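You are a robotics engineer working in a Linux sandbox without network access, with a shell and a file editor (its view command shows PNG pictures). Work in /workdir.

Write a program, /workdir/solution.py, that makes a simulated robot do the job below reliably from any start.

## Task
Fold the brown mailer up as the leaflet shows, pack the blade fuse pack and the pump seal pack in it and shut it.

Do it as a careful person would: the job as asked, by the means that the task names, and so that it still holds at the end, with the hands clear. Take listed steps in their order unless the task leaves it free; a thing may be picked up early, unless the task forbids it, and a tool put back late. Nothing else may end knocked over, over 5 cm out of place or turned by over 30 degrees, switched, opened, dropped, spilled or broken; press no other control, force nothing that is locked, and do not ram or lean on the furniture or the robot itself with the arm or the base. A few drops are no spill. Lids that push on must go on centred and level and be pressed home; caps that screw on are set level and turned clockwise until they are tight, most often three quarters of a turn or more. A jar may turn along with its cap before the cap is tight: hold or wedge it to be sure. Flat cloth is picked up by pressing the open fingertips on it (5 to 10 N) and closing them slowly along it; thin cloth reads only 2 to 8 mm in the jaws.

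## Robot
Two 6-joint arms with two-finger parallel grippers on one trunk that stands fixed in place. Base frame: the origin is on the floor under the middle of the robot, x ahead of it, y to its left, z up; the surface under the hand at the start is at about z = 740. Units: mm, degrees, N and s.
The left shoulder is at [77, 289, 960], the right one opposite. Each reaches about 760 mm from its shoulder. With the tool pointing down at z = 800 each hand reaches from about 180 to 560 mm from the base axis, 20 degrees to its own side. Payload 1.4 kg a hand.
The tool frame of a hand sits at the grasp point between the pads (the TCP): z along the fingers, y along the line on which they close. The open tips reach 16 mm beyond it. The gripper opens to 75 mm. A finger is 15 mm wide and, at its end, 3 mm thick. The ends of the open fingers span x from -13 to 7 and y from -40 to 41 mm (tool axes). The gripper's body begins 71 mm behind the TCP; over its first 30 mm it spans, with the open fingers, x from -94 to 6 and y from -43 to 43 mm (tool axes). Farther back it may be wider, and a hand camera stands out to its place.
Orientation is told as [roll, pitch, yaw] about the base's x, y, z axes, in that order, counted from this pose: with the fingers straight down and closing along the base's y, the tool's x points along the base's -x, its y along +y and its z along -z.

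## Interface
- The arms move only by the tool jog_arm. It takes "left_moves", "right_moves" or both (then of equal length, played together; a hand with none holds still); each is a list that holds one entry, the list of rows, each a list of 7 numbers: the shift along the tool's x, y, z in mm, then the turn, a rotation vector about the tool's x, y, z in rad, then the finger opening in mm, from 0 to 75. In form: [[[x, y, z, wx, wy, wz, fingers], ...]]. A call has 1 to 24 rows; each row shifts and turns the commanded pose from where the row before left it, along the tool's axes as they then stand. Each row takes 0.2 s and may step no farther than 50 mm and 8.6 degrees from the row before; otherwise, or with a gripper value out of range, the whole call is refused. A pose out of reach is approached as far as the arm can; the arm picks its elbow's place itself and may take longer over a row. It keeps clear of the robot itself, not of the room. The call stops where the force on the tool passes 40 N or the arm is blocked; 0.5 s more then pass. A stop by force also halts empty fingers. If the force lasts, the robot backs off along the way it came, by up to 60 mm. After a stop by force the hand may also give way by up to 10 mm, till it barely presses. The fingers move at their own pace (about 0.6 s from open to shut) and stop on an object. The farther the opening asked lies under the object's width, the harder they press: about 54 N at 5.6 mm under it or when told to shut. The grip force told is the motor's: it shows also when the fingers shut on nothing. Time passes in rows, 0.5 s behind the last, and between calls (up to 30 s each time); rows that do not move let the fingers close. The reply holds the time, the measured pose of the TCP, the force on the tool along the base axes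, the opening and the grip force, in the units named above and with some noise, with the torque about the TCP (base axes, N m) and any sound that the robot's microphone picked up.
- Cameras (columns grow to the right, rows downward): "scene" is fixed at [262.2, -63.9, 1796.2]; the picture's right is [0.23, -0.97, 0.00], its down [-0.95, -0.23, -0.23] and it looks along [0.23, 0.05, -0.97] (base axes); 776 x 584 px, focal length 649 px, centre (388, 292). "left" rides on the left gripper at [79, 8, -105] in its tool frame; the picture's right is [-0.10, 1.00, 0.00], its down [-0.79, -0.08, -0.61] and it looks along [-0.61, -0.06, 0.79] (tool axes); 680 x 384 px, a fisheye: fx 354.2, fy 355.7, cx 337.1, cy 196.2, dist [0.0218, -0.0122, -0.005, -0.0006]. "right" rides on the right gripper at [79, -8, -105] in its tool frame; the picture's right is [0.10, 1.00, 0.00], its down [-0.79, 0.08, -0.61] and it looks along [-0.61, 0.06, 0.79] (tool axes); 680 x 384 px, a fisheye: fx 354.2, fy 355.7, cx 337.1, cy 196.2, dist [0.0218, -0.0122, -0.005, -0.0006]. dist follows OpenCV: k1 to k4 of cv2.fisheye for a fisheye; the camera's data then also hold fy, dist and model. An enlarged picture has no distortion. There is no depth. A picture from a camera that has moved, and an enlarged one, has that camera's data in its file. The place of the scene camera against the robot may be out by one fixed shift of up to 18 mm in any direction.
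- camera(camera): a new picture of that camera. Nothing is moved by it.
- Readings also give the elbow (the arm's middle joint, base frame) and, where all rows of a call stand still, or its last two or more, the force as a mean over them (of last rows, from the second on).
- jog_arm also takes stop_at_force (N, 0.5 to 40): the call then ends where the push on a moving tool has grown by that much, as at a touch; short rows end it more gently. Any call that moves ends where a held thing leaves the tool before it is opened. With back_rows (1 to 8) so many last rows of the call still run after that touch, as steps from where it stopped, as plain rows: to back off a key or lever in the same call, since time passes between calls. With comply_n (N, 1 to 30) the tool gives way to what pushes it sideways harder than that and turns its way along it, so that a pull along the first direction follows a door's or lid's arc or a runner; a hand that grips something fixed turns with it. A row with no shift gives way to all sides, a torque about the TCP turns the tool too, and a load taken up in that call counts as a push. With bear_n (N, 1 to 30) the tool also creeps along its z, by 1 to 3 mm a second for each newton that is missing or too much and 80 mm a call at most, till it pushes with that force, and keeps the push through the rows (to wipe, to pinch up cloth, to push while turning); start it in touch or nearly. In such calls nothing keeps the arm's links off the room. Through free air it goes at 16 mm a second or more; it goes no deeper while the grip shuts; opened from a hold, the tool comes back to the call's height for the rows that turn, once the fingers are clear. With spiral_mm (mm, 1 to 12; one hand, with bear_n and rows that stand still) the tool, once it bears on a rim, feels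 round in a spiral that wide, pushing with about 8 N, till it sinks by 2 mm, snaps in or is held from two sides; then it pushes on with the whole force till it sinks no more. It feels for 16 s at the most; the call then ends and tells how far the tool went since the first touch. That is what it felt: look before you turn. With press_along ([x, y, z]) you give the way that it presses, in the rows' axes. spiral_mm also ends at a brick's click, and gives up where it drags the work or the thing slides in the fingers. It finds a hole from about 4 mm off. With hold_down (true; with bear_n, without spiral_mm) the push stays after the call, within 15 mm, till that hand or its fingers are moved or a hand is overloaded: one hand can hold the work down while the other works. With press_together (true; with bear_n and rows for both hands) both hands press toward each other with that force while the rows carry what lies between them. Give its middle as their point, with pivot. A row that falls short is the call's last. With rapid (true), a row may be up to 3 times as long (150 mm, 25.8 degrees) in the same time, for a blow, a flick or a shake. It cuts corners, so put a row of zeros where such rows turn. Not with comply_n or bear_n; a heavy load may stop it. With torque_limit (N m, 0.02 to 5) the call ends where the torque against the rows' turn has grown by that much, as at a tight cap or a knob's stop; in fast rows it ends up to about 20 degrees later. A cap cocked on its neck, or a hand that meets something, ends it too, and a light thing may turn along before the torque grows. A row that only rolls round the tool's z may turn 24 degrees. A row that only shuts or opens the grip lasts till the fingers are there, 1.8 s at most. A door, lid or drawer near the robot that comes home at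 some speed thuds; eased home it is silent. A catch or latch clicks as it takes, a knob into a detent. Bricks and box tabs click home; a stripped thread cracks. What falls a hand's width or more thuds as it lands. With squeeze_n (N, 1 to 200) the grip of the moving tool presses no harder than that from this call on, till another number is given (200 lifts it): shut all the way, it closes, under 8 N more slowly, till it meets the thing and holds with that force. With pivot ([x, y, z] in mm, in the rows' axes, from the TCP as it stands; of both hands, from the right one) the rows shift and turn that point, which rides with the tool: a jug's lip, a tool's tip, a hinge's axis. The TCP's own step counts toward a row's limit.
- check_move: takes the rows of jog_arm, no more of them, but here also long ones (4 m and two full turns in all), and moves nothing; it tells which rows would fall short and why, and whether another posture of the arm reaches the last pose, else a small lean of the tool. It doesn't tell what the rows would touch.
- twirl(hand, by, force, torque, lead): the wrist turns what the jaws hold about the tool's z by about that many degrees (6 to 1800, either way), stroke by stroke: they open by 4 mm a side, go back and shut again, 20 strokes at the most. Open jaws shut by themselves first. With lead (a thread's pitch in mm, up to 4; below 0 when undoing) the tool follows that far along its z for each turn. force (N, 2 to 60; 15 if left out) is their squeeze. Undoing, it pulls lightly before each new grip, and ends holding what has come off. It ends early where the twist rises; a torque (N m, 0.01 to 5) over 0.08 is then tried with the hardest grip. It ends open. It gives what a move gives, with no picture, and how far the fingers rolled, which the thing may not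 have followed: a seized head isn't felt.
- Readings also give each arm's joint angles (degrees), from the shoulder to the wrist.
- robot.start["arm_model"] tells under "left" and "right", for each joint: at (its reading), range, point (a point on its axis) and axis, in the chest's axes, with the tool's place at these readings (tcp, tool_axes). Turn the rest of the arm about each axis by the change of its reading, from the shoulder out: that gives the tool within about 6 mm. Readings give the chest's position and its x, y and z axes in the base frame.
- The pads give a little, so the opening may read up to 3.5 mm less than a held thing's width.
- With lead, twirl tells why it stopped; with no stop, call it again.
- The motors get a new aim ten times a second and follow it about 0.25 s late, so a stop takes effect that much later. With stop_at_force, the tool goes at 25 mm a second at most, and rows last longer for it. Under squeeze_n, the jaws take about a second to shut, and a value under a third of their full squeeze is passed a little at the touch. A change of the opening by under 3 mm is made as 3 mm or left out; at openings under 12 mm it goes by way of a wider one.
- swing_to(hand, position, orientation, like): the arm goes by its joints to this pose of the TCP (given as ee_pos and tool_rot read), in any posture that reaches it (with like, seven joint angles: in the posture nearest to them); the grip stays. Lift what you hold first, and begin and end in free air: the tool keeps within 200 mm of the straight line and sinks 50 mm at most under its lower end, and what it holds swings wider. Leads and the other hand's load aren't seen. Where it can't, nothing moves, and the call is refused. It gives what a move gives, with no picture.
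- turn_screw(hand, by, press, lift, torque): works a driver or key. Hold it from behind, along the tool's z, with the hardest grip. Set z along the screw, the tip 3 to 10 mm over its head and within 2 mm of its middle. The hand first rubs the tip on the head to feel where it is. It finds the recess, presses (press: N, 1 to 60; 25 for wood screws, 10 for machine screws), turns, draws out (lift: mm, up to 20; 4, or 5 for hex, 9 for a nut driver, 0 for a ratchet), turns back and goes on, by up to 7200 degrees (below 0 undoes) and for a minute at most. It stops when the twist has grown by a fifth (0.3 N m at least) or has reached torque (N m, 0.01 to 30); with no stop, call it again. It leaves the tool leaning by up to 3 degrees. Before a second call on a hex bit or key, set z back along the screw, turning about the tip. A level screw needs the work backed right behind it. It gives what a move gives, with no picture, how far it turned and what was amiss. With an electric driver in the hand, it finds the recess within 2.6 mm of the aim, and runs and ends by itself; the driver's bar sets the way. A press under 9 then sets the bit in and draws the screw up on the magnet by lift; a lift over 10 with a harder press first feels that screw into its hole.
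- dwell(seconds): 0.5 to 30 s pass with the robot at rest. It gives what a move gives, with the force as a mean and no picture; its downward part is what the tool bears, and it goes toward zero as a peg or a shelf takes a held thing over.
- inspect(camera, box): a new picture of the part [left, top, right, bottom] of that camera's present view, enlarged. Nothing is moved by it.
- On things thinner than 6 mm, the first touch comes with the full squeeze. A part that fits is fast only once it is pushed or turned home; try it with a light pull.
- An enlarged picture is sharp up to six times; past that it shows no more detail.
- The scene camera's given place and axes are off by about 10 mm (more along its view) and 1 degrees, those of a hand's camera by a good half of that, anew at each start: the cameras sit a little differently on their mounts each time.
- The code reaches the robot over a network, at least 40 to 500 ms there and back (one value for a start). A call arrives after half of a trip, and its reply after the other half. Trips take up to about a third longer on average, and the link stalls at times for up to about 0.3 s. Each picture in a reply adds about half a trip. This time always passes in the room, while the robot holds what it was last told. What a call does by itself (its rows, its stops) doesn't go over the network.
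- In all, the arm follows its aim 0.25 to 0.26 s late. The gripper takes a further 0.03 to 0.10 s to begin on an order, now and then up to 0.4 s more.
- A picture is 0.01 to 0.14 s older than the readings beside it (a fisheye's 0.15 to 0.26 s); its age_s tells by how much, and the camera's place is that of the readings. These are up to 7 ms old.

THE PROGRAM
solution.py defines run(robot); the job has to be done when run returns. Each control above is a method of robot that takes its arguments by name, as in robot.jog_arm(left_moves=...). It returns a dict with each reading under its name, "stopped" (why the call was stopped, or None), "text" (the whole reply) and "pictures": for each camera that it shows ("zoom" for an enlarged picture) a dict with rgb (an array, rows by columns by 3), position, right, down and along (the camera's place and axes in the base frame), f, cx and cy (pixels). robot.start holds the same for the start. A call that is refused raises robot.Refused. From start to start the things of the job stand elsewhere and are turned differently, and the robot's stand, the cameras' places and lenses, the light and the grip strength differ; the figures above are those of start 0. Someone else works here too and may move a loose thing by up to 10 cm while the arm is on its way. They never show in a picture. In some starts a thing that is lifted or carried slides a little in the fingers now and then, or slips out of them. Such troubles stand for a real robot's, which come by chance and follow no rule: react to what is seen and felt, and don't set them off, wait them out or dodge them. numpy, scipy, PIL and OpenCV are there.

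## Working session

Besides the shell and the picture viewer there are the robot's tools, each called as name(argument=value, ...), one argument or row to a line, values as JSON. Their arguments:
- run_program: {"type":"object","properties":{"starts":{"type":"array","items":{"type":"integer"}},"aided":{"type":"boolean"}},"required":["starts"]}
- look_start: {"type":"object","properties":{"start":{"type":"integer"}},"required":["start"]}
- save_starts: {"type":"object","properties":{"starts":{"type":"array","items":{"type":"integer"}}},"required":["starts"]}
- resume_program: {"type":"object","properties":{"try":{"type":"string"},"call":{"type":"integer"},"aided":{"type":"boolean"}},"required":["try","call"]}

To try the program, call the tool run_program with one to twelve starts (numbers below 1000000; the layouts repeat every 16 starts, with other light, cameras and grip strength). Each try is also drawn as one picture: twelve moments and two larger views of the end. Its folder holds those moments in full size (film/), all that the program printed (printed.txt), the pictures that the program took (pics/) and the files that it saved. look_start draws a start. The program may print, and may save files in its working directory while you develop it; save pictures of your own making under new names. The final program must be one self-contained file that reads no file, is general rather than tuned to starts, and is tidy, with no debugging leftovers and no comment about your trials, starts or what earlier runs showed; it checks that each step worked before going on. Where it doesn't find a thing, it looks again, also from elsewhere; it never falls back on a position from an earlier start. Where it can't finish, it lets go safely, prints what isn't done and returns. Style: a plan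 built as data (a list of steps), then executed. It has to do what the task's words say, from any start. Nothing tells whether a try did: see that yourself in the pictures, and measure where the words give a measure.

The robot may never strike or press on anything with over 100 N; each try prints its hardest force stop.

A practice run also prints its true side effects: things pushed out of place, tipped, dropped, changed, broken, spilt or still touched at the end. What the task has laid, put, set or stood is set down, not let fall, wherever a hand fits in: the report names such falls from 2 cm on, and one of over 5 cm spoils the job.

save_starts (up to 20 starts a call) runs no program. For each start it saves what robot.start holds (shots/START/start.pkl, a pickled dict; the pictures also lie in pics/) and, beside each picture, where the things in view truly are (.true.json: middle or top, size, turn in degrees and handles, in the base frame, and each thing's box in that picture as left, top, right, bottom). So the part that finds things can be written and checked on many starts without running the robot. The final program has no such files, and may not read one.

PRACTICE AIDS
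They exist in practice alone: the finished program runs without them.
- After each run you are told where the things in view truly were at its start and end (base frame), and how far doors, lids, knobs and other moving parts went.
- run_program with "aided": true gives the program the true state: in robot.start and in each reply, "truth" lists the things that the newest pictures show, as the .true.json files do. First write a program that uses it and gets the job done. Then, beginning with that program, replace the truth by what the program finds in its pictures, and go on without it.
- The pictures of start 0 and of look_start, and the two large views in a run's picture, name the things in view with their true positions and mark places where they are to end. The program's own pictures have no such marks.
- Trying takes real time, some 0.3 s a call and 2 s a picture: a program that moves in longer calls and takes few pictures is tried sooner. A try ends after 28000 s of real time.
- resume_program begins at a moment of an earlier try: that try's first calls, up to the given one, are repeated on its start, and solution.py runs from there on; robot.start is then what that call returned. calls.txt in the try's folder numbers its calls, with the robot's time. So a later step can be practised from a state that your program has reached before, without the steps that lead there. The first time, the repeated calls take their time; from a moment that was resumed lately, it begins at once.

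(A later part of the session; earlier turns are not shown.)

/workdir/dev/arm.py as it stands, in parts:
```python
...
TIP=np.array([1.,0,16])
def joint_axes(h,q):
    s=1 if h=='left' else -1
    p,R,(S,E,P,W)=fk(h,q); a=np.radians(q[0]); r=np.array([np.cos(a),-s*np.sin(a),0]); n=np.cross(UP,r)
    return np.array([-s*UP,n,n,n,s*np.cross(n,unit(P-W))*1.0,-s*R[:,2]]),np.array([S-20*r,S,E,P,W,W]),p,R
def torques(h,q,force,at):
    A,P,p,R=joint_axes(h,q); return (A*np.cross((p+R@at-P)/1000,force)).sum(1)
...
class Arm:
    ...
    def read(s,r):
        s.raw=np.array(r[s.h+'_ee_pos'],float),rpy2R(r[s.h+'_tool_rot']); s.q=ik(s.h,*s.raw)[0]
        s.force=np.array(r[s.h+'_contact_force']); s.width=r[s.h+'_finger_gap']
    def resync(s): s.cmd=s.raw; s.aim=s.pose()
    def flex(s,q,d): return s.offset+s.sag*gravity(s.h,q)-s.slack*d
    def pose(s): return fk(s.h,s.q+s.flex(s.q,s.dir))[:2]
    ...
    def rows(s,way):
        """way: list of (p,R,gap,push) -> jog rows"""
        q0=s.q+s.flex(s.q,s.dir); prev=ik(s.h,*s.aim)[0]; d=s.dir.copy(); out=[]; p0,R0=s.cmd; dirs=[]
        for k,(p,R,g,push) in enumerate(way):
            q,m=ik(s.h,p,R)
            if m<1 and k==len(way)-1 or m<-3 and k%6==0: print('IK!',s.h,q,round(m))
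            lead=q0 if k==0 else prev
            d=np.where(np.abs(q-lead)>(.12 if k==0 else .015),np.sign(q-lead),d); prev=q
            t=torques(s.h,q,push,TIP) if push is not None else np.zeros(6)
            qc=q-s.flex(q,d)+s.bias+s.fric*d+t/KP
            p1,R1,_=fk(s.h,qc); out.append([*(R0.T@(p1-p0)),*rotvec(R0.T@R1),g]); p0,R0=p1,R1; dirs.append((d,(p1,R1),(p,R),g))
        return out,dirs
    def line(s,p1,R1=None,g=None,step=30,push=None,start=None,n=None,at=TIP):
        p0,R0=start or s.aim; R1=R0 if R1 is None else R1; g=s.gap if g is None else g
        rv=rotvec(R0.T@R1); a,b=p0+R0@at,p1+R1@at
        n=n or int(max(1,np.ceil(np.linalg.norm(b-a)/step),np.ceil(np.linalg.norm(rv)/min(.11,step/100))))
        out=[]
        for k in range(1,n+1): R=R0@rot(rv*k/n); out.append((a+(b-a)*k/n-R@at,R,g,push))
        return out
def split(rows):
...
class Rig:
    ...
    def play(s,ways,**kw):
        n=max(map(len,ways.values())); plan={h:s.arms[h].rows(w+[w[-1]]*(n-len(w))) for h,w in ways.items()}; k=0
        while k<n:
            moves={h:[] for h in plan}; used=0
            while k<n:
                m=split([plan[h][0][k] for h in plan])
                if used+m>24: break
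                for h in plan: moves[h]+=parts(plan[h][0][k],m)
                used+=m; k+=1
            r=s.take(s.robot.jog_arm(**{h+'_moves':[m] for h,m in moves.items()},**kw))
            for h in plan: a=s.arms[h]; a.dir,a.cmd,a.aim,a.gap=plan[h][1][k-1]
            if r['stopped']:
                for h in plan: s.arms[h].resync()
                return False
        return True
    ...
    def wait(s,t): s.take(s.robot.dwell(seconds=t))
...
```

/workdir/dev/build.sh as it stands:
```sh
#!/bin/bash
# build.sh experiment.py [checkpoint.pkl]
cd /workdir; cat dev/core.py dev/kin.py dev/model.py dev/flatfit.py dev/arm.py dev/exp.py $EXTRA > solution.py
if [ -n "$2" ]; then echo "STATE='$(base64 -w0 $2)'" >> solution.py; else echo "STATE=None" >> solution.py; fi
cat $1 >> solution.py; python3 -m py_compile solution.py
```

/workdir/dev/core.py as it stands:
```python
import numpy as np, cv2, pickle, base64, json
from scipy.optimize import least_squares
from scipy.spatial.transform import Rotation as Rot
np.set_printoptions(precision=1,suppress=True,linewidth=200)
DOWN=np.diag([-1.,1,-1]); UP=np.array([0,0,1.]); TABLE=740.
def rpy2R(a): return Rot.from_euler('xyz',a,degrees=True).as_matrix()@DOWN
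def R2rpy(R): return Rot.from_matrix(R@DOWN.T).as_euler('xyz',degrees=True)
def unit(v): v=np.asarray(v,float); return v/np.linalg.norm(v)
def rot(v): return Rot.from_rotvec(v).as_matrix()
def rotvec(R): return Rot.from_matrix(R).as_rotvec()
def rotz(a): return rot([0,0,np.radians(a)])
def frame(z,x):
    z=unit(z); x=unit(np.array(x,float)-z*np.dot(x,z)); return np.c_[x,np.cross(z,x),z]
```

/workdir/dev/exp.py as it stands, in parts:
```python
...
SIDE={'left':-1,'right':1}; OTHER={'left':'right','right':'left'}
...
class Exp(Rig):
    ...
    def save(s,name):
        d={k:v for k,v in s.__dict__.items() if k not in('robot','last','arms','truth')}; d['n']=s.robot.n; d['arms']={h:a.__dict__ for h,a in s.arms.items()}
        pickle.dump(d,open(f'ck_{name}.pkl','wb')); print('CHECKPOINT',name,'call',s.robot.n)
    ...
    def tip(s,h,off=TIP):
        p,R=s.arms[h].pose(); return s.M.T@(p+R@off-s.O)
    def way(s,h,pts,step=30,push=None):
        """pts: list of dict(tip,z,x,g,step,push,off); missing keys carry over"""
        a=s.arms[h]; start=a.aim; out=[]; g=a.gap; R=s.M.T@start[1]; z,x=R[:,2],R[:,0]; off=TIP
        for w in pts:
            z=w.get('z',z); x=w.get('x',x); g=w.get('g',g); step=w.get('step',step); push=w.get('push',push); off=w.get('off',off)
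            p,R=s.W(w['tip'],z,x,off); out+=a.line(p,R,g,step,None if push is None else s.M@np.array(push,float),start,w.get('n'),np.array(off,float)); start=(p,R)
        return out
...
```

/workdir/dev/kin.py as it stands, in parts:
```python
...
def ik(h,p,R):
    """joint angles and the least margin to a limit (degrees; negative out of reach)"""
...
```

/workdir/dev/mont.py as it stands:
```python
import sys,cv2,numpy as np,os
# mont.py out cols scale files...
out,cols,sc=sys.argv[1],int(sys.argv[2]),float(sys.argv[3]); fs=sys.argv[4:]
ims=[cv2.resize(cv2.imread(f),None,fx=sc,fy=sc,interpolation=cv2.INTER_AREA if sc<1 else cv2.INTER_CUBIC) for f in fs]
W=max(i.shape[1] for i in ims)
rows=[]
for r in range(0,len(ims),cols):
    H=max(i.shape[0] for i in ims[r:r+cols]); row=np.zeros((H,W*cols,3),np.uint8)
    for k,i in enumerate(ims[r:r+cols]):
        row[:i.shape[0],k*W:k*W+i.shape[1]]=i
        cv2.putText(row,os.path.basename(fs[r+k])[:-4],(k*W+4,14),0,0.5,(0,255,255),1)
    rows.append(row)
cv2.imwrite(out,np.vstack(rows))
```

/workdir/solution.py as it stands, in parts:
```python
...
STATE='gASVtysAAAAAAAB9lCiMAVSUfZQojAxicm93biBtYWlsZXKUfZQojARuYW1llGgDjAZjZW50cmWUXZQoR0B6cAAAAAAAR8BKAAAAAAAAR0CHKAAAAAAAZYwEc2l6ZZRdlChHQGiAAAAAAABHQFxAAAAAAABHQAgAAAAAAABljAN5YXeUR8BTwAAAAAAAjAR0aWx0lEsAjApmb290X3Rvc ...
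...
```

View /tmp/m.png

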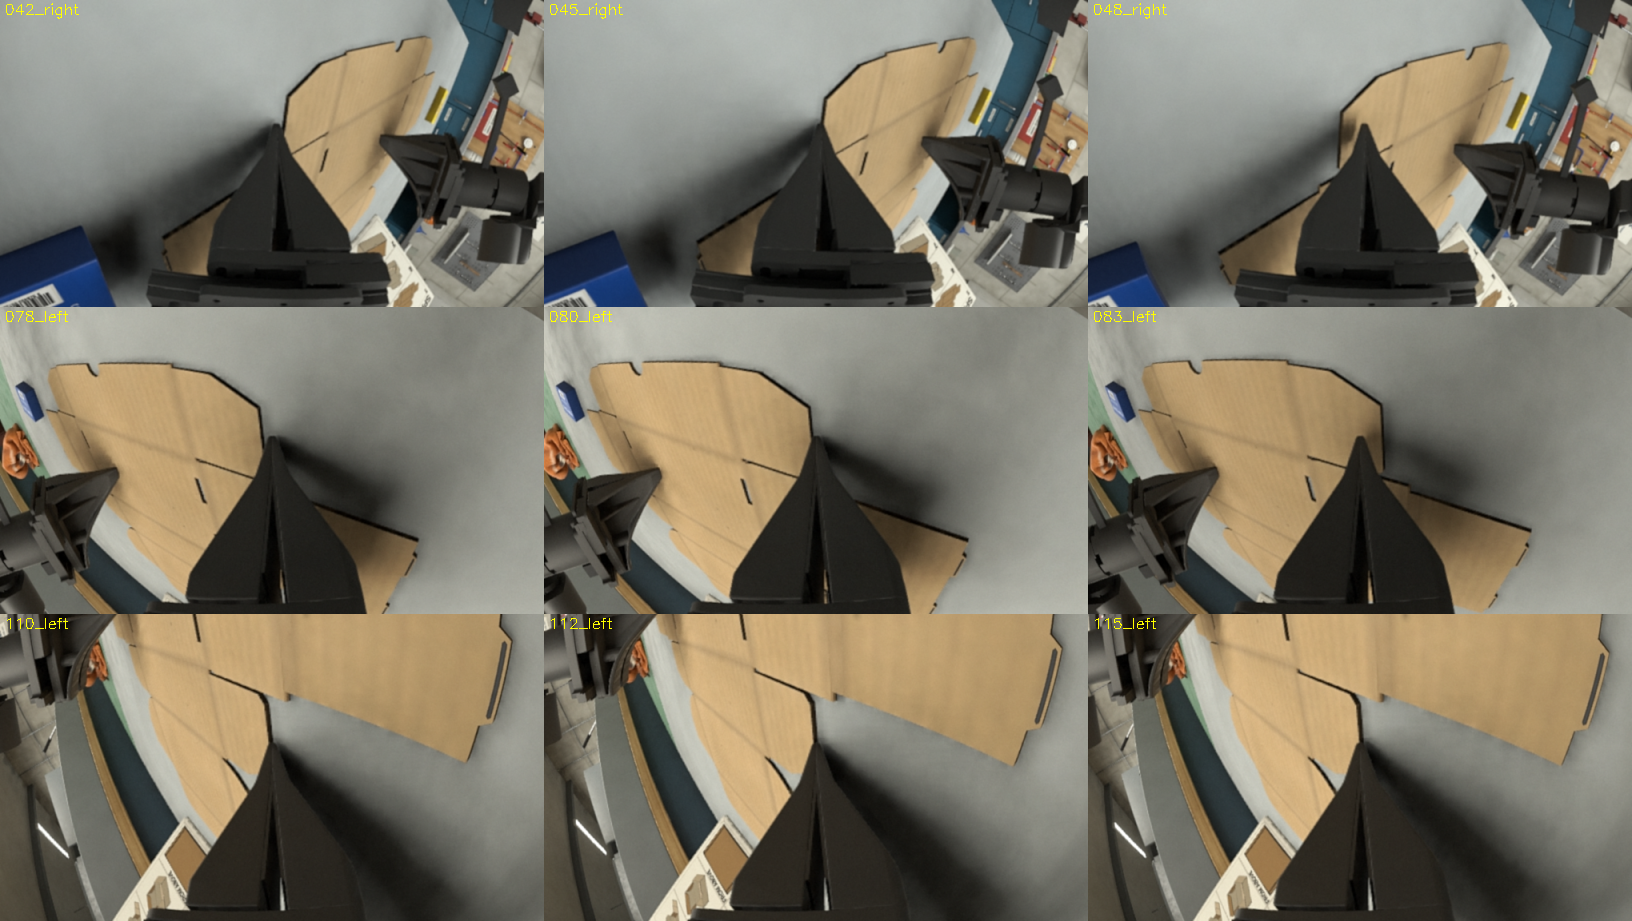

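```bash
cd /workdir; python3 - <<'E'
import re
s=open('dev/arm.py').read()
s=s.replace("""            if r['stopped']:
                for h in plan: s.arms[h].resync()""","""            if not r['stopped']:
                for h in plan: LOG.append((h,s.arms[h].q.copy(),ik(h,*s.arms[h].cmd)[0],np.array(r[h+'_contact_force']),np.array(r[h+'_wrist_torque']),s.arms[h].dir.copy()))
            if r['stopped']:
                for h in plan: s.arms[h].resync()""")
s="LOG=[]\n"+s
open('dev/arm.py','w').write(s)
E
cat > dev/e7.py <<'E'
def run(robot):
    A=Exp(robot,STATE)
    for h,el,v,f in(('right',29,-80,4),('left',29,80,7)):
        sd=SIDE[h]; o=OTHER[h]; m=np.array([sd,1,1]); e=np.radians(el); off=np.array([1,-38.5*sd,16])
        A.to(o,[-30*sd,0,50],np.array([.45,0.2,-1])*m,[0,-1,0],g=0); A.to(o,[-30*sd,0,8],step=15); A.to(o,[-30*sd,0,-1],step=3,push=[0,0,-12])
        z=np.array([-np.cos(e),0,-np.sin(e)])*m; x=[0,-1,0]
        def to(u,w,**k): A.to(h,[u*sd,v,w],z,x,off=off,**k)
        def st(t,pic=None): A.st(t+f' tip {A.tip(h,off)} F {A.arms[h].force@A.M}',None,pic)
        to(158,40,g=75); to(158,8,step=10); to(156,0,step=2,push=[0,0,-1]); st('down')
        to(147,0,step=2,push=[-f*sd,0,-1]); st('147',h)
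        for a in(4,8,14,22,32,45,60,75):
            r=np.radians(a); to(95+52*np.cos(r),52*np.sin(r),step=3,push=[-f*sd*np.cos(r),0,-f*np.sin(r)]); st(f'a{a}',h if a in(8,32) else '')
        to(165,55,step=12); st('rel',h); A.wait(6); st('rel6')
        A.to(h,[170*sd,v,90]);A.to(o,[-30*sd,0,90])
    pickle.dump(LOG,open('log.pkl','wb'))
E
dev/build.sh dev/e7.py runs/010_start12/ck_cal.pkl
```

```text
(no output)
```

resume_program(
  try="010_start12",
  call=25,
  aided=true,
)

```text
start 12: the program ran to its end; ended at 116 s after 46 calls; force stops 0; side effects: none; picture: runs/012_start12/film.png
truly, at the start (base frame, mm): brown mailer middle [423.0, -52.0, 741.0], turned -79.0 degrees; blade fuse pack middle [403.0, 315.0, 749.0], turned -10.0 degrees; brown mailer inside top [427.0, -51.0, 743.0], turned -79.0 degrees; pump seal pack middle [416.0, -358.0, 749.0], turned -89.0 degrees; brown mailer right front ear middle [360.0, -186.0, 741.0], turned to -0.0 degrees (shut 90.0, open 0.0); brown mailer left front ear middle [316.0, 50.0, 741.0], turned to -0.0 degrees (shut 90.0, open 0.0); brown mailer left wall top middle [393.0, 110.0, 741.0], turned to 0.0 degrees (shut 90.0, open 0.0); brown mailer left outer wall middle [399.0, 76.0, 741.0], turned to -0.0 degrees (shut 90.0, open 0.0); brown mailer left inner wall middle [386.0, 144.0, 741.0], turned to 0.0 degrees (shut 90.0, open 0.0); brown mailer right outer wall middle [447.0, -180.0, 741.0], turned to -0.0 degrees (shut 90.0, open 0.0); brown mailer right wall top middle [454.0, -214.0, 741.0], turned to 0.0 degrees (shut 90.0, open 0.0); brown mailer front wall middle [337.0, -68.0, 741.0], turned to 0.0 degrees (shut 90.0, open 0.0); brown mailer right inner wall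 middle [460.0, -248.0, 741.0], turned to 0.0 degrees (shut 90.0, open 0.0); brown mailer left back ear middle [486.0, 82.0, 741.0], turned to 0.0 degrees (shut 90.0, open 0.0); brown mailer right back ear middle [531.0, -154.0, 741.0], turned to 0.0 degrees (shut 90.0, open 0.0); brown mailer back wall middle [510.0, -35.0, 741.0], turned to -0.0 degrees (shut 90.0, open 0.0)
truly, at the end (base frame, mm): brown mailer middle [424.0, -52.0, 741.0], turned -80.0 degrees; blade fuse pack middle [403.0, 315.0, 749.0], turned -10.0 degrees; brown mailer inside top [428.0, -52.0, 743.0], turned -80.0 degrees; pump seal pack middle [416.0, -358.0, 749.0], turned -89.0 degrees; brown mailer left back ear middle [489.0, 81.0, 741.0], turned to 0.0 degrees (shut 90.0, open 0.0); brown mailer left inner wall middle [389.0, 144.0, 742.0], turned to -0.0 degrees (shut 90.0, open 0.0); brown mailer left wall top middle [395.0, 110.0, 742.0], turned to -0.0 degrees (shut 90.0, open 0.0); brown mailer left outer wall middle [401.0, 76.0, 742.0], turned to 0.0 degrees (shut 90.0, open 0.0); brown mailer back wall middle [511.0, -37.0, 741.0], turned to -0.0 degrees (shut 90.0, open 0.0); brown mailer right outer wall middle [447.0, -180.0, 742.0], turned to 0.0 degrees (shut 90.0, open 0.0); brown mailer front wall middle [338.0, -68.0, 742.0], turned to 0.0 degrees (shut 90.0, open 0.0); brown mailer right front ear middle [360.0, -184.0, 751.0], turned to 23.1 degrees (shut 90.0, open 0.0); brown mailer left lid wing middle [577.0, 87.0, 742.0], turned to 0.0 degrees (shut 90.0, open 0.0); brown mailer right back ear middle [531.0, -155.0, 742.0], turned to 0.0 degrees (shut 90.0, open 0.0); brown mailer right wall top middle [453.0, -215.0, 742.0], turned to -0.0 degrees (shut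 90.0, open 0.0); brown mailer right inner wall middle [459.0, -248.0, 742.0], turned to -0.0 degrees (shut 90.0, open 0.0)
truly, parts that move: brown mailer right front ear turns from 90 (shut) to 0 (open) degrees: -0 at the start, -0 to 53.4 on the way, 23.1 at the end; brown mailer left front ear turns from 90 (shut) to 0 (open) degrees: -0 at the start, -0 to -0 on the way, 0 at the end; brown mailer left wall top turns from 90 (shut) to 0 (open) degrees: 0 at the start, 0 to 0 on the way, -0 at the end; brown mailer left outer wall turns from 90 (shut) to 0 (open) degrees: -0 at the start, -0 to -0 on the way, 0 at the end; brown mailer left inner wall turns from 90 (shut) to 0 (open) degrees: 0 at the start, 0 to 0 on the way, -0 at the end; brown mailer right outer wall turns from 90 (shut) to 0 (open) degrees: -0 at the start, -0 to -0 on the way, 0 at the end; brown mailer right wall top turns from 90 (shut) to 0 (open) degrees: 0 at the start, 0 to 0 on the way, -0 at the end; brown mailer front wall turns from 90 (shut) to 0 (open) degrees: 0 at the start, 0 to 0 on the way, 0 at the end
#31 down tip [157.8 -79.8   2.1] F [1.7 0.3 4.2] |  | M 423 -52 741 -79 0 |
#33 147 tip [146.7 -79.7   2.8] F [7.3 2.4 0.5] |  | M 423 -52 741 -79 0 |
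#34 a4 tip [146.7 -82.8   3.3] F [ 5.7  3.5 -1.9] |  | M 423 -52 741 -79 0 |
#36 a8 tip [146.2 -83.7   6.9] F [ 5.   2.3 -2. ] | eFR=4 | M 423 -52 741 -79 0 |
#37 a14 tip [145.9 -83.7  11. ] F [ 5.7  3.4 -2.4] | eFR=8 | M 423 -52 741 -79 0 |
#38 a22 tip [144.8 -84.   16.1] F [ 5.8  1.8 -1.7] | eFR=14 | M 423 -52 741 -79 0 |
#40 a32 tip [143.1 -84.   20.8] F [ 5.6  2.  -1.3] | eFR=20 | M 423 -52 741 -79 0 |
#41 a45 tip [140.8 -84.1  25.9] F [ 6.7  1.2 -1.3] | eFR=26 | M 423 -52 741 -79 0 |
#42 a60 tip [134.5 -84.   35.4] F [8.1 1.4 1.6] | eFR=38 | M 423 -52 741 -79 0 |
#43 a75 tip [124.7 -83.2  44.7] F [7.8 1.8 4. ] | eFR=53 | M 423 -52 741 -79 0 |
#45 rel tip [165.  -77.6  55.7] F [-2.9 -3.6  1.5] | eFR=23 | M 423 -52 741 -79 0 |
#46 rel6 tip [165.1 -79.2  56.7] F [-3.5 -3.5  2.4] | eFR=23 | M 423 -52 741 -79 0 |
#54 down tip [-158.2   82.3    1.7] F [-3.1 -5.   4.6] | eFR=23 | M 423 -51 741 -79 0 |
#56 147 tip [-145.3   81.3    2.3] F [-8.  -4.4  4. ] | eBL=1 eFR=23 | M 424 -52 741 -80 0 |
#57 a4 tip [-143.5   77.6    2.7] F [-2.2  4.4 -3.6] | eBL=1 eFR=23 | M 424 -52 741 -80 0 |
#59 a8 tip [-145.5   76.1    2.6] F [-4.9  3.8 -3.1] | eBL=1 eFR=23 | M 424 -52 741 -80 0 |
#60 a14 tip [-145.5   74.9    3.5] F [-4.3  2.5 -2.3] | eBL=1 eFR=23 | M 424 -52 741 -80 0 |
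#61 a22 tip [-145.2   75.6    5.6] F [-4.5 -0.1 -3.1] | eBL=3 eFR=23 | M 424 -52 741 -80 0 |
#63 a32 tip [-145.1   75.4    8.2] F [-4.4  0.2 -2.8] | eBL=6 eFR=23 | M 424 -52 741 -80 0 |
#64 a45 tip [-145.    75.1    8.1] F [-4.7 -0.8 -2.1] | eBL=5 eFR=23 | M 424 -52 741 -80 0 |
#65 a60 tip [-143.6   75.4    6. ] F [-5.5  0.5 -2.6] | eFR=23 | M 424 -52 741 -80 0 |
#66 a75 tip [-119.7   71.6   10.9] F [ 1.7 -0.4 -2.7] | eFR=23 | M 424 -52 741 -80 0 |
#68 rel tip [-166.2   80.2   51.9] F [ 1.3  4.  -1.7] | eFR=23 | M 424 -52 741 -80 0 |
#69 rel6 tip [-167.1   78.4   51.7] F [ 1.2  2.6 -2.2] | eFR=23 | M 424 -52 741 -80 0 |
```

```bash
cd /workdir; cat > /tmp/a.py <<'E'
exec(open('dev/core.py').read());exec(open('dev/kin.py').read());exec(open('dev/arm.py').read())
np.set_printoptions(precision=2)
L=pickle.load(open('runs/012_start12/log.pkl','rb'))
T=[];D=[]
for h,q,qc,F,M,d in L:
    A,P,p,R=joint_axes(h,q)
    t=(A*(np.cross((p-P)/1000,F)+M)).sum(1); T.append(t);D.append(np.radians(q-qc))
    print(h[0],q.round(0),'dq',q-qc,'tau',t,'d',d.astype(int))
T=np.array(T);D=np.array(D)
for j in range(6):
    c=np.polyfit(D[:,j],T[:,j],1); print(j,c,np.std(T[:,j]-np.polyval(c,D[:,j])))
E
python3 /tmp/a.py
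```

```text
l [34. 41. 95. 21. 79. 48.] dq [-0.23 -1.26  0.78  1.01 -0.62 -0.79] tau [ 0.2   0.24  1.12  0.83 -0.16 -0.12] d [ 1  1 -1 -1  1  1]
l [34. 46. 97. 14. 79. 49.] dq [-0.22 -1.09 -0.64  1.52 -0.62 -0.45] tau [-0.61 -0.63 -0.33 -0.05  0.1   0.  ] d [ 1  1  1 -1  1  1]
l [34. 46. 97. 13. 79. 48.] dq [-0.14 -5.92 -2.89 -3.14 -4.04  1.84] tau [-0.61 -7.85 -3.25 -0.18 -0.95  0.25] d [ 1  1  1 -1  1 -1]
r [ -7.  52.  91.  67.  35. -35.] dq [-0.15 -1.14  1.61 -2.17  1.92  1.53] tau [0.68 0.47 1.31 0.71 0.22 0.07] d [ 1  1 -1  1 -1 -1]
r [ -7.  57.  90.  64.  34. -36.] dq [ 0.32 -1.19  0.79  1.    0.88  0.2 ] tau [0.95 0.28 1.32 0.93 0.   0.19] d [-1  1 -1 -1 -1 -1]
r [ -7.  58.  90.  62.  34. -35.] dq [-0.49 -1.79 -0.7   1.83  0.29 -0.2 ] tau [-0.51 -1.36 -0.54  0.37 -0.21  0.1 ] d [ 1  1  1 -1 -1  1]
r [ -6.  57.  92.  59.  33. -32.] dq [-1.49  0.54 -0.53  0.34  1.55 -0.3 ] tau [-2.41 -0.99 -1.51 -0.65  0.55 -0.17] d [ 1 -1  1 -1 -1  1]
r [ -6.  57.  92.  60.  33. -33.] dq [-1.4   1.19 -0.54 -1.56  1.27  0.05] tau [-2.01 -0.42 -1.56 -1.01  0.5  -0.2 ] d [ 1 -1  1  1  1 -1]
r [ -6.  56.  92.  61.  34. -33.] dq [-1.22  1.01 -0.51 -1.33  1.51 -0.84] tau [-1.7  -0.11 -1.09 -0.81  0.56 -0.18] d [ 1 -1  1  1  1  1]
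r [ -5.  55.  93.  61.  34. -32.] dq [-1.27  1.1  -0.58 -1.15  2.61 -0.69] tau [-1.98 -0.23 -1.48 -1.07  0.57 -0.23] d [ 1 -1  1  1 -1  1]
r [ -5.  54.  93.  61.  34. -32.] dq [-1.34  1.26 -0.68 -0.71  2.31 -1.03] tau [-1.95 -0.16 -1.03 -0.77  0.64 -0.23] d [ 1 -1  1  1 -1  1]
r [ -5.  53.  94.  61.  34. -32.] dq [-1.53  1.39 -0.55 -0.78  2.04 -1.07] tau [-1.9  -0.29 -1.11 -0.76  0.58 -0.2 ] d [ 1 -1  1  1 -1  1]
r [ -4.  51.  95.  60.  35. -30.] dq [-1.64  1.46 -0.7   1.31  2.51 -1.21] tau [-2.23 -0.13 -0.87 -0.63  0.79 -0.2 ] d [ 1 -1  1 -1 -1  1]
r [ -3.  48.  96.  58.  35. -27.] dq [-1.71  0.88 -0.89  2.3   2.68 -0.77] tau [-2.62 -0.98 -1.22 -0.39  0.74 -0.15] d [ 1 -1  1 -1 -1  1]
r [ -1.  45.  98.  56.  35. -23.] dq [-1.69 -0.02 -0.93  3.14  2.36  0.06] tau [-2.57 -1.65 -1.51 -0.2   0.54 -0.04] d [ 1 -1  1 -1 -1  1]
r [ -8.  51.  89.  71.  34. -36.] dq [ 0.25 -1.45  1.23 -1.67 -1.07  1.19] tau [ 0.93  0.1   1.13  0.8  -0.13  0.13] d [-1  1 -1  1  1 -1]
r [-12.  53.  84.  77.  36. -41.] dq [ 0.17 -1.61  1.26 -2.23 -1.12  1.57] tau [ 0.64  0.15  0.97  0.64 -0.02  0.07] d [-1  1 -1  1  1 -1]
l [34. 36. 92. 27. 79. 49.] dq [-0.37  1.24  1.12 -2.03 -0.47 -0.22] tau [-0.41  0.68  0.47  0.09  0.25 -0.12] d [ 1 -1 -1  1  1  1]
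r [21. 40. 95. 29. 67. 13.] dq [ 0.22 -1.03  0.84  0.28 -2.27 -1.32] tau [ 0.68 -0.05  1.13  0.98 -0.33  0.02] d [ 1  1 -1 -1  1  1]
r [20. 46. 97. 23. 69. 14.] dq [ 0.24 -0.85 -0.82  1.43 -0.62 -0.14] tau [-0.05 -0.84 -0.2   0.18 -0.12 -0.  ] d [-1  1  1 -1  1  1]
r [20. 46. 97. 23. 69. 14.] dq [ 0.24 -5.25 -2.68  1.17 -5.65  2.25] tau [ 0.03 -7.01 -3.    0.34 -1.32  0.36] d [-1  1  1 -1  1 -1]
l [ 4. 49. 97. 10. 32. 30.] dq [ 0.21 -1.2   1.41 -1.7   2.7   1.64] tau [ 0.69  0.1   0.95  0.5  -0.34  0.03] d [-1  1 -1  1 -1 -1]
l [ 4. 54. 96.  6. 31. 29.] dq [ 0.11 -1.02  0.78  1.07  1.1   0.56] tau [ 0.61 -0.55  0.63  0.52 -0.56  0.19] d [-1  1 -1 -1 -1 -1]
l [ 4. 55. 96.  5. 31. 29.] dq [-0.58 -1.78  0.69  1.29 -1.01 -0.16] tau [ 0.1  -0.85  1.01  0.76 -0.78  0.13] d [ 1  1 -1 -1  1  1]
l [ 6. 55. 96.  3. 31. 31.] dq [-2.07 -1.28  0.87  2.87  0.63 -1.27] tau [-1.77 -0.43  1.42  0.91 -0.41  0.  ] d [ 1  1 -1 -1  1  1]
l [ 6. 55. 96.  3. 31. 32.] dq [-1.09  1.7  -0.38  0.64  1.12 -0.74] tau [-1.98  0.93 -0.39 -0.35  1.07 -0.15] d [-1 -1  1  1  1  1]
l [ 6. 54. 96.  4. 31. 32.] dq [-1.9   1.76 -0.01  0.32  1.01 -0.68] tau [-2.81  0.86 -0.16 -0.27  1.11 -0.3 ] d [ 1 -1  1  1  1  1]
l [ 6. 54. 97.  4. 32. 32.] dq [-1.85  1.96 -0.01  0.04  0.67 -0.78] tau [-2.24  0.72  0.04 -0.13  0.84 -0.25] d [ 1 -1  1  1  1  1]
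l [ 6. 53. 96.  5. 33. 32.] dq [-1.75  2.08  1.17  0.39  0.81 -0.86] tau [-1.55  1.48  1.04  0.25  0.73 -0.33] d [ 1 -1 -1  1  1  1]
l [ 7. 53. 96.  7. 34. 32.] dq [-1.75  2.02  0.93  0.77  0.84 -1.11] tau [-1.6   1.32  0.91  0.21  0.7  -0.32] d [ 1 -1 -1  1  1  1]
l [ 7. 52. 96.  7. 36. 33.] dq [-1.86  2.09  0.95  0.85  1.13 -1.41] tau [-1.41  1.23  1.14  0.38  0.56 -0.3 ] d [ 1 -1 -1  1  1  1]
l [ 8. 52. 96.  8. 39. 34.] dq [-2.05  2.1   1.27  2.26  1.64 -1.56] tau [-2.11  1.37  1.04  0.34  0.84 -0.28] d [ 1 -1 -1 -1  1  1]
l [11. 52. 95.  6. 40. 37.] dq [ 0.03  1.77  1.02  0.44  1.01 -0.72] tau [ 0.74  1.13  0.53  0.08  0.3  -0.09] d [ 1 -1 -1 -1  1  1]
l [ 3. 47. 96. 15. 30. 27.] dq [ 0.29  1.72 -0.89 -0.64  1.17  0.81] tau [-0.55  0.16 -0.93 -0.59  0.53 -0.02] d [-1 -1  1  1 -1 -1]
l [-0. 47. 97. 19. 29. 22.] dq [ 0.04  1.96 -0.43 -1.43  1.12  1.34] tau [-1.12  0.61 -0.69 -0.6   0.74 -0.1 ] d [-1 -1  1  1 -1 -1]
r [21. 36. 92. 37. 69. 13.] dq [-0.19  1.56  0.41 -1.28 -0.69  0.48] tau [-0.37  0.81  0.6   0.09  0.22 -0.06] d [ 1 -1 -1  1  1 -1]
0 [72.    0.06] 0.5354618683572487
1 [45.17 -0.39] 1.1051232754856664
2 [61.99 -0.17] 0.3999553411786192
3 [4.78 0.03] 0.5771961460098968
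4 [13.17  0.11] 0.39469036359195814
5 [ 6.91 -0.05] 0.11853199008392122
```

```bash
cd /workdir; python3 dev/mont.py /tmp/m.png 4 0.6 runs/012_start12/pics/*.png; ls runs/012_start12/film
```

```text
00_42s.png
01_51s.png
02_57s.png
03_62s.png
04_69s.png
05_80s.png
06_86s.png
07_92s.png
08_99s.png
09_105s.png
10_113s.png
11_116s.png
```

View /tmp/m.png

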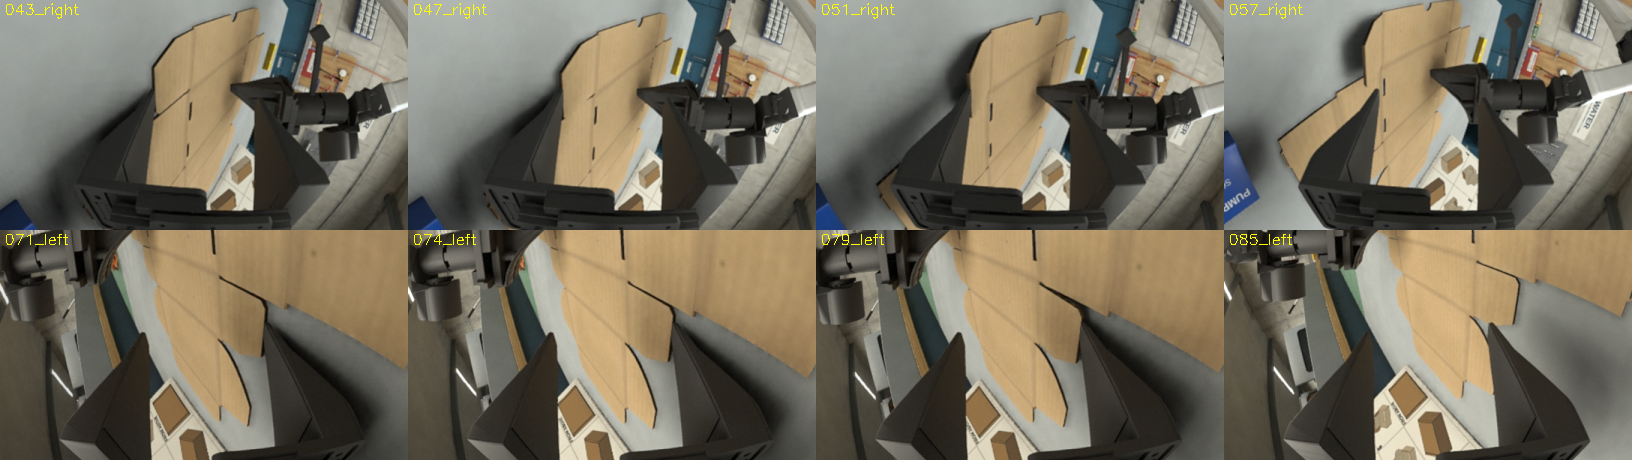

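```bash
cd /workdir
cat > dev/e8.py <<'E'
def hook(A,h,c,out,L,x,tilt=15,P=4,top=50,tag=''):
    c=np.array(c,float); out=np.array(out,float); t=np.radians(tilt); z=-UP*np.cos(t)-out*np.sin(t); R=frame(z,x); off=np.array([1,38*np.sign(R[:,1]@out),16])
    def to(r,w,**k): A.to(h,c+out*r+UP*w,z,x,off=off,**k)
    def st(t,pic=None): A.st(tag+t+f' tip {A.tip(h,off)} F {A.arms[h].force@A.M}',None,pic)
    to(L+7,50,g=75); to(L+7,8,step=10); to(L+6,0,step=2,push=-UP*2); st('down')
    to(L,0,step=2,push=-out*P-UP); st('edge',h)
    for a in(6,14,25,38,top):
        r=np.radians(a); to(L*np.cos(r),L*np.sin(r),step=3,push=-P*(out*np.cos(r)+UP*np.sin(r))); st(f'a{a}',h if a==25 else '')
    return to,st
def run(robot):
    A=Exp(robot,STATE); o='left'; h='right'
    A.to(o,[-50,10,50],[.55,0,-1],[0,-1,0],g=0); A.to(o,[-50,10,8],step=15); A.to(o,[-50,10,0],step=3,push=[0,0,-14])
    to,st=hook(A,h,[75,-56.5,0],[0,-1,0],63,[1,0,0])
    for r in(25,10,0,-10): to(r,44,step=5); st(f'r{r}')
    for r in(-10,-25,-35):
        to(r,42,step=5); st(f'push{r}',h); to(40,44,step=10); st('rel',h)
    A.wait(10); st('10s'); to(40,100)
    A.save('F'); pickle.dump(LOG,open('log.pkl','wb'))
E
dev/build.sh dev/e8.py runs/010_start12/ck_cal.pkl
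```

```text
(no output)
```

resume_program(
  try="010_start12",
  call=25,
  aided=true,
)

```text
start 12: the program ran to its end; ended at 102 s after 32 calls; force stops 0; side effects: spares box is still touched; picture: runs/013_start12/film.png
truly, at the start (base frame, mm): brown mailer middle [423.0, -52.0, 741.0], turned -79.0 degrees; blade fuse pack middle [403.0, 315.0, 749.0], turned -10.0 degrees; brown mailer inside top [427.0, -51.0, 743.0], turned -79.0 degrees; pump seal pack middle [416.0, -358.0, 749.0], turned -89.0 degrees; brown mailer right front ear middle [360.0, -186.0, 741.0], turned to -0.0 degrees (shut 90.0, open 0.0); brown mailer left front ear middle [316.0, 50.0, 741.0], turned to -0.0 degrees (shut 90.0, open 0.0); brown mailer left wall top middle [393.0, 110.0, 741.0], turned to 0.0 degrees (shut 90.0, open 0.0); brown mailer left outer wall middle [399.0, 76.0, 741.0], turned to -0.0 degrees (shut 90.0, open 0.0); brown mailer left inner wall middle [386.0, 144.0, 741.0], turned to 0.0 degrees (shut 90.0, open 0.0); brown mailer right outer wall middle [447.0, -180.0, 741.0], turned to -0.0 degrees (shut 90.0, open 0.0); brown mailer right wall top middle [454.0, -214.0, 741.0], turned to 0.0 degrees (shut 90.0, open 0.0); brown mailer front wall middle [337.0, -68.0, 741.0], turned to 0.0 degrees (shut 90.0, open 0.0); brown mailer right inner wall middle [460.0, -248.0, 741.0], turned to 0.0 degrees (shut 90.0, open 0.0); brown mailer left back ear middle [486.0, 82.0, 741.0], turned to 0.0 degrees (shut 90.0, open 0.0); brown mailer right back ear middle [531.0, -154.0, 741.0], turned to 0.0 degrees (shut 90.0, open 0.0); brown mailer back wall middle [510.0, -35.0, 741.0], turned to -0.0 degrees (shut 90.0,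 open 0.0)
truly, at the end (base frame, mm): brown mailer middle [424.0, -52.0, 741.0], turned -79.0 degrees; blade fuse pack middle [403.0, 315.0, 749.0], turned -10.0 degrees; brown mailer inside top [428.0, -51.0, 743.0], turned -79.0 degrees; pump seal pack middle [416.0, -358.0, 749.0], turned -89.0 degrees; brown mailer left outer wall middle [399.0, 76.0, 742.0], turned to 0.0 degrees (shut 90.0, open 0.0); brown mailer back wall middle [511.0, -35.0, 742.0], turned to 0.0 degrees (shut 90.0, open 0.0); brown mailer left back ear middle [486.0, 83.0, 742.0], turned to 0.0 degrees (shut 90.0, open 0.0); brown mailer left wall top middle [392.0, 110.0, 742.0], turned to -0.0 degrees (shut 90.0, open 0.0); brown mailer front wall middle [338.0, -69.0, 741.0], turned to 0.0 degrees (shut 90.0, open 0.0); brown mailer left front ear middle [316.0, 49.0, 742.0], turned to 0.0 degrees (shut 90.0, open 0.0); brown mailer right front ear middle [363.0, -186.0, 742.0], turned to 0.0 degrees (shut 90.0, open 0.0); brown mailer left inner wall middle [386.0, 143.0, 742.0], turned to -0.0 degrees (shut 90.0, open 0.0); brown mailer right outer wall middle [450.0, -179.0, 742.0], turned to 0.0 degrees (shut 90.0, open 0.0); brown mailer right wall top middle [456.0, -214.0, 742.0], turned to -0.0 degrees (shut 90.0, open 0.0); brown mailer left lid wing middle [574.0, 90.0, 742.0], turned to 0.0 degrees (shut 90.0, open 0.0); brown mailer lid middle [596.0, -18.0, 742.0], turned to -0.0 degrees (shut 90.0, open 0.0)
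truly, parts that move: brown mailer right front ear turns from 90 (shut) to 0 (open) degrees: -0 at the start, -0 to -0 on the way, 0 at the end; brown mailer left front ear turns from 90 (shut) to 0 (open) degrees: -0 at the start, -0 to -0 on the way, 0 at the end; brown mailer left wall top turns from 90 (shut) to 0 (open) degrees: 0 at the start, 0 to 0 on the way, -0 at the end; brown mailer left outer wall turns from 90 (shut) to 0 (open) degrees: -0 at the start, -0 to -0 on the way, 0 at the end; brown mailer left inner wall turns from 90 (shut) to 0 (open) degrees: 0 at the start, 0 to 0 on the way, -0 at the end; brown mailer right outer wall turns from 90 (shut) to 0 (open) degrees: -0 at the start, -0 to -0 on the way, 0 at the end; brown mailer right wall top turns from 90 (shut) to 0 (open) degrees: 0 at the start, 0 to 0 on the way, -0 at the end; brown mailer front wall turns from 90 (shut) to 0 (open) degrees: 0 at the start, 0 to 0 on the way, 0 at the end
#31 down tip [  76.6 -130.5    2.3] F [ 0.  -2.6  9.9] |  | M 423 -52 741 -79 0 |
#33 edge tip [  77.  -128.3    3.1] F [  1.6 -10.    8.3] |  | M 423 -52 741 -79 0 |
#34 a6 tip [ 64.3 -92.6  17.4] F [-0.5  1.1 -1.8] |  | M 424 -52 741 -79 0 |
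#35 a14 tip [ 64.2 -90.7  23. ] F [-1.1 -0.3 -2.6] |  | M 424 -52 741 -79 0 |
#37 a25 tip [ 66.2 -90.8  31.6] F [-0.1 -0.7 -3.5] |  | M 424 -52 741 -79 0 |
#38 a38 tip [ 67.5 -89.8  40.7] F [-0.2 -0.5 -2.1] |  | M 424 -52 741 -79 0 |
#39 a50 tip [ 69.6 -86.3  49. ] F [ 0.9 -1.5 -1.7] |  | M 424 -52 741 -79 0 |
#40 r25 tip [ 74.3 -84.8  41.9] F [ 1.5 -3.   1.4] |  | M 424 -52 741 -79 0 |
#41 r10 tip [ 75.5 -68.8  43. ] F [ 1.2 -3.8  0.7] |  | M 424 -52 741 -79 0 |
#42 r0 tip [ 74.9 -58.   43.3] F [ 1.4 -4.   0. ] |  | M 424 -52 741 -79 0 |
#43 r-10 tip [ 74.7 -47.2  44.1] F [ 1.  -4.1  0.8] |  | M 424 -52 741 -79 0 |
#45 push-10 tip [ 74.9 -47.1  41.4] F [-0.9  0.3  1.9] |  | M 424 -52 741 -79 0 |
#47 rel tip [ 74.4 -96.8  43.9] F [-0.8  3.1 -0.6] |  | M 424 -52 741 -79 0 |
#49 push-25 tip [ 75.8 -31.8  41.1] F [ 1.3 -4.3  0.2] |  | M 424 -52 741 -79 0 |
#51 rel tip [ 74.9 -96.   43.8] F [-1.   2.7 -1.9] |  | M 424 -52 741 -79 0 |
#53 push-35 tip [ 75.2 -23.6  41.8] F [ 1.4 -4.8  0.8] |  | M 424 -52 741 -79 0 |
#55 rel tip [ 75.7 -97.4  43.9] F [-1.4  3.  -1.3] |  | M 424 -52 741 -79 0 |
#56 10s tip [ 75.1 -97.   44.2] F [-2.   2.7 -0.9] |  | M 424 -52 741 -79 0 |
CHECKPOINT F call 57
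```

```bash
cd /workdir; python3 - <<'E'
s=open('dev/arm.py').read()
s=s.replace("t=torques(s.h,q,push,TIP) if push is not None else np.zeros(6)","t=torques(s.h,q,push[:3],push[3:]) if push is not None else np.zeros(6)")
s=s.replace("def line(s,p1,R1=None,g=None,step=30,push=None,start=None,n=None,at=TIP):","def line(s,p1,R1=None,g=None,step=30,push=None,start=None,n=None,at=TIP,push0=None):")
s=s.replace("""        out=[]
        for k in range(1,n+1): R=R0@rot(rv*k/n); out.append((a+(b-a)*k/n-R@at,R,g,push))""","""        out=[]; f0=getattr(s,'push',np.zeros(3)) if push0 is None else push0; f1=np.zeros(3) if push is None else push
        n=max(n,int(np.ceil(np.linalg.norm((f1-f0)*[1,1,.3])/1.2)))
        for k in range(1,n+1): R=R0@rot(rv*k/n); out.append((a+(b-a)*k/n-R@at,R,g,np.r_[f0+(f1-f0)*k/n,at]))""")
s=s.replace("dirs.append((d,(p1,R1),(p,R),g))","dirs.append((d,(p1,R1),(p,R),g,np.zeros(3) if push is None else push[:3]))")
s=s.replace("a.dir,a.cmd,a.aim,a.gap=plan","a.dir,a.cmd,a.aim,a.gap,a.push=plan")
s=s.replace("def resync(s): s.cmd=s.raw; s.aim=s.pose()","def resync(s): s.cmd=s.raw; s.aim=s.pose(); s.push=np.zeros(3)")
open('dev/arm.py','w').write(s)
s=open('dev/exp.py').read()
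s=s.replace("out=[]; g=a.gap; R=s.M.T@start[1]","out=[]; f0=None; g=a.gap; R=s.M.T@start[1]")
s=s.replace("np.array(off,float)); start=(p,R)","np.array(off,float),f0); start=(p,R); f0=out[-1][3][:3]")
open('dev/exp.py','w').write(s)
E
cat > dev/e8.py <<'E'
def hook(A,h,c,out,L,x,tilt=13,P=4,top=50,tag='',back=7):
    c=np.array(c,float); out=np.array(out,float); t=np.radians(tilt); z=-UP*np.cos(t)-out*np.sin(t); R=frame(z,x); off=np.array([1,38*np.sign(R[:,1]@out),16])
    def to(r,w,**k): A.to(h,c+out*r+UP*w,z,x,off=off,**k)
    def st(t,pic=None): A.st(tag+t+f' tip {A.tip(h,off)} F {A.arms[h].force@A.M}',None,pic)
    to(L+back,50,g=75); to(L+back,8,step=10); to(L+back,-1,step=2); st('down'); w0=A.tip(h,off)[2]
    to(L-2,w0,step=2); st('near')
    to(L,w0,step=2,push=-out*P); st('edge',h)
    for a in(6,14,25,38,top):
        r=np.radians(a); to(L*np.cos(r),w0+L*np.sin(r),step=3,push=-P*(out*np.cos(r)+UP*np.sin(r))); st(f'a{a}',h if a==25 else '')
    return to,st
def run(robot):
    A=Exp(robot,STATE); o='left'; h='right'
    A.to(o,[-50,10,50],[.55,0,-1],[0,-1,0],g=0); A.to(o,[-50,10,8],step=15); A.to(o,[-50,10,0],step=3,push=[0,0,-14])
    to,st=hook(A,h,[75,-56.5,0],[0,-1,0],63,[1,0,0])
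    if A.ang['F']<20: return
    for r in(25,10,0,-10): to(r,44,step=5); st(f'r{r}')
    for r in(-10,-25,-35):
        to(r,42,step=5); st(f'push{r}',h); to(40,44,step=10); st('rel',h)
    A.wait(10); st('10s'); to(40,100)
    A.save('F'); pickle.dump(LOG,open('log.pkl','wb'))
E
dev/build.sh dev/e8.py runs/010_start12/ck_cal.pkl
```

```text
(no output)
```

resume_program(
  try="010_start12",
  call=25,
  aided=true,
)

```text
start 12: the program ran to its end; ended at 72 s after 15 calls; force stops 0; side effects: spares box is still touched; picture: runs/014_start12/film.png
truly, at the start (base frame, mm): brown mailer middle [423.0, -52.0, 741.0], turned -79.0 degrees; blade fuse pack middle [403.0, 315.0, 749.0], turned -10.0 degrees; brown mailer inside top [427.0, -51.0, 743.0], turned -79.0 degrees; pump seal pack middle [416.0, -358.0, 749.0], turned -89.0 degrees; brown mailer right front ear middle [360.0, -186.0, 741.0], turned to -0.0 degrees (shut 90.0, open 0.0); brown mailer left front ear middle [316.0, 50.0, 741.0], turned to -0.0 degrees (shut 90.0, open 0.0); brown mailer left wall top middle [393.0, 110.0, 741.0], turned to 0.0 degrees (shut 90.0, open 0.0); brown mailer left outer wall middle [399.0, 76.0, 741.0], turned to -0.0 degrees (shut 90.0, open 0.0); brown mailer left inner wall middle [386.0, 144.0, 741.0], turned to 0.0 degrees (shut 90.0, open 0.0); brown mailer right outer wall middle [447.0, -180.0, 741.0], turned to -0.0 degrees (shut 90.0, open 0.0); brown mailer right wall top middle [454.0, -214.0, 741.0], turned to 0.0 degrees (shut 90.0, open 0.0); brown mailer front wall middle [337.0, -68.0, 741.0], turned to 0.0 degrees (shut 90.0, open 0.0); brown mailer right inner wall middle [460.0, -248.0, 741.0], turned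 to 0.0 degrees (shut 90.0, open 0.0); brown mailer left back ear middle [486.0, 82.0, 741.0], turned to 0.0 degrees (shut 90.0, open 0.0); brown mailer right back ear middle [531.0, -154.0, 741.0], turned to 0.0 degrees (shut 90.0, open 0.0); brown mailer back wall middle [510.0, -35.0, 741.0], turned to -0.0 degrees (shut 90.0, open 0.0)
truly, at the end (base frame, mm): brown mailer middle [424.0, -52.0, 741.0], turned -79.0 degrees; blade fuse pack middle [403.0, 315.0, 749.0], turned -10.0 degrees; brown mailer inside top [428.0, -51.0, 743.0], turned -79.0 degrees; pump seal pack middle [416.0, -358.0, 749.0], turned -89.0 degrees; brown mailer left outer wall middle [399.0, 76.0, 742.0], turned to 0.0 degrees (shut 90.0, open 0.0); brown mailer right front ear middle [361.0, -186.0, 742.0], turned to 0.0 degrees (shut 90.0, open 0.0); brown mailer back wall middle [510.0, -35.0, 742.0], turned to 0.0 degrees (shut 90.0, open 0.0); brown mailer left back ear middle [486.0, 82.0, 742.0], turned to 0.0 degrees (shut 90.0, open 0.0); brown mailer front wall middle [337.0, -68.0, 741.0], turned to 0.0 degrees (shut 90.0, open 0.0); brown mailer right outer wall middle [448.0, -180.0, 742.0], turned to 0.0 degrees (shut 90.0, open 0.0); brown mailer left wall top middle [393.0, 110.0, 742.0], turned to -0.0 degrees (shut 90.0, open 0.0); brown mailer left front ear middle [316.0, 50.0, 741.0], turned to 0.0 degrees (shut 90.0, open 0.0); brown mailer right wall top middle [455.0, -214.0, 742.0], turned to -0.0 degrees (shut 90.0, open 0.0); brown mailer left inner wall middle [386.0, 144.0, 742.0], turned to -0.0 degrees (shut 90.0, open 0.0); brown mailer right inner wall middle [461.0, -247.0, 742.0], turned to -0.0 degrees (shut 90.0, open 0.0); brown mailer right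 back ear middle [531.0, -153.0, 742.0], turned to 0.0 degrees (shut 90.0, open 0.0)
truly, parts that move: brown mailer right front ear turns from 90 (shut) to 0 (open) degrees: -0 at the start, -0 to -0 on the way, 0 at the end; brown mailer left front ear turns from 90 (shut) to 0 (open) degrees: -0 at the start, -0 to -0 on the way, 0 at the end; brown mailer left wall top turns from 90 (shut) to 0 (open) degrees: 0 at the start, 0 to 0 on the way, -0 at the end; brown mailer left outer wall turns from 90 (shut) to 0 (open) degrees: -0 at the start, -0 to -0 on the way, 0 at the end; brown mailer left inner wall turns from 90 (shut) to 0 (open) degrees: 0 at the start, 0 to 0 on the way, -0 at the end; brown mailer right outer wall turns from 90 (shut) to 0 (open) degrees: -0 at the start, -0 to -0 on the way, 0 at the end; brown mailer right wall top turns from 90 (shut) to 0 (open) degrees: 0 at the start, 0 to 0 on the way, -0 at the end; brown mailer front wall turns from 90 (shut) to 0 (open) degrees: 0 at the start, 0 to 0 on the way, 0 at the end
#31 down tip [  75.9 -127.1    2.4] F [ 0.6 -2.1  6.8] |  | M 423 -52 741 -79 0 |
#32 near tip [  76.  -126.3    3. ] F [ 1.2 -4.1  2.5] |  | M 423 -52 741 -79 0 |
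#34 edge tip [  74.1 -116.3    4.2] F [-1.   0.6 -1.7] |  | M 424 -52 741 -79 0 |
#35 a6 tip [ 60.9 -90.7  19.1] F [-0.8  0.1 -1.4] |  | M 424 -52 741 -79 0 |
#36 a14 tip [ 63.9 -87.4  25. ] F [-0.8  0.  -2.7] |  | M 424 -52 741 -79 0 |
#38 a25 tip [ 65.1 -88.1  33.9] F [ 0.1 -0.7 -2.1] |  | M 424 -52 741 -79 0 |
#39 a38 tip [ 68.6 -85.2  44.7] F [-0.3  0.1 -3.1] |  | M 424 -52 741 -79 0 |
#40 a50 tip [ 69.9 -83.5  49.1] F [ 1.5 -3.2  0.6] |  | M 424 -52 741 -79 0 |
```

```bash
cd /workdir; python3 - <<'E'
s=open('dev/e8.py').read()
s=s.replace("""    to(L-2,w0,step=2); st('near')
    to(L,w0,step=2,push=-out*P); st('edge',h)
""","""    for f in(1.5,3,4.5,6):
        to(L,w0,step=2,push=-out*f-UP*3); st(f'P{f}')
    L=(A.tip(h,off)-c)@out; st('edge',h)
""").replace("back=7","back=4").replace("(6,14,25,38,top)","(1,6,14,25,38,top)")
open('dev/e8.py','w').write(s)
E
dev/build.sh dev/e8.py runs/010_start12/ck_cal.pkl
```

```text
(no output)
```

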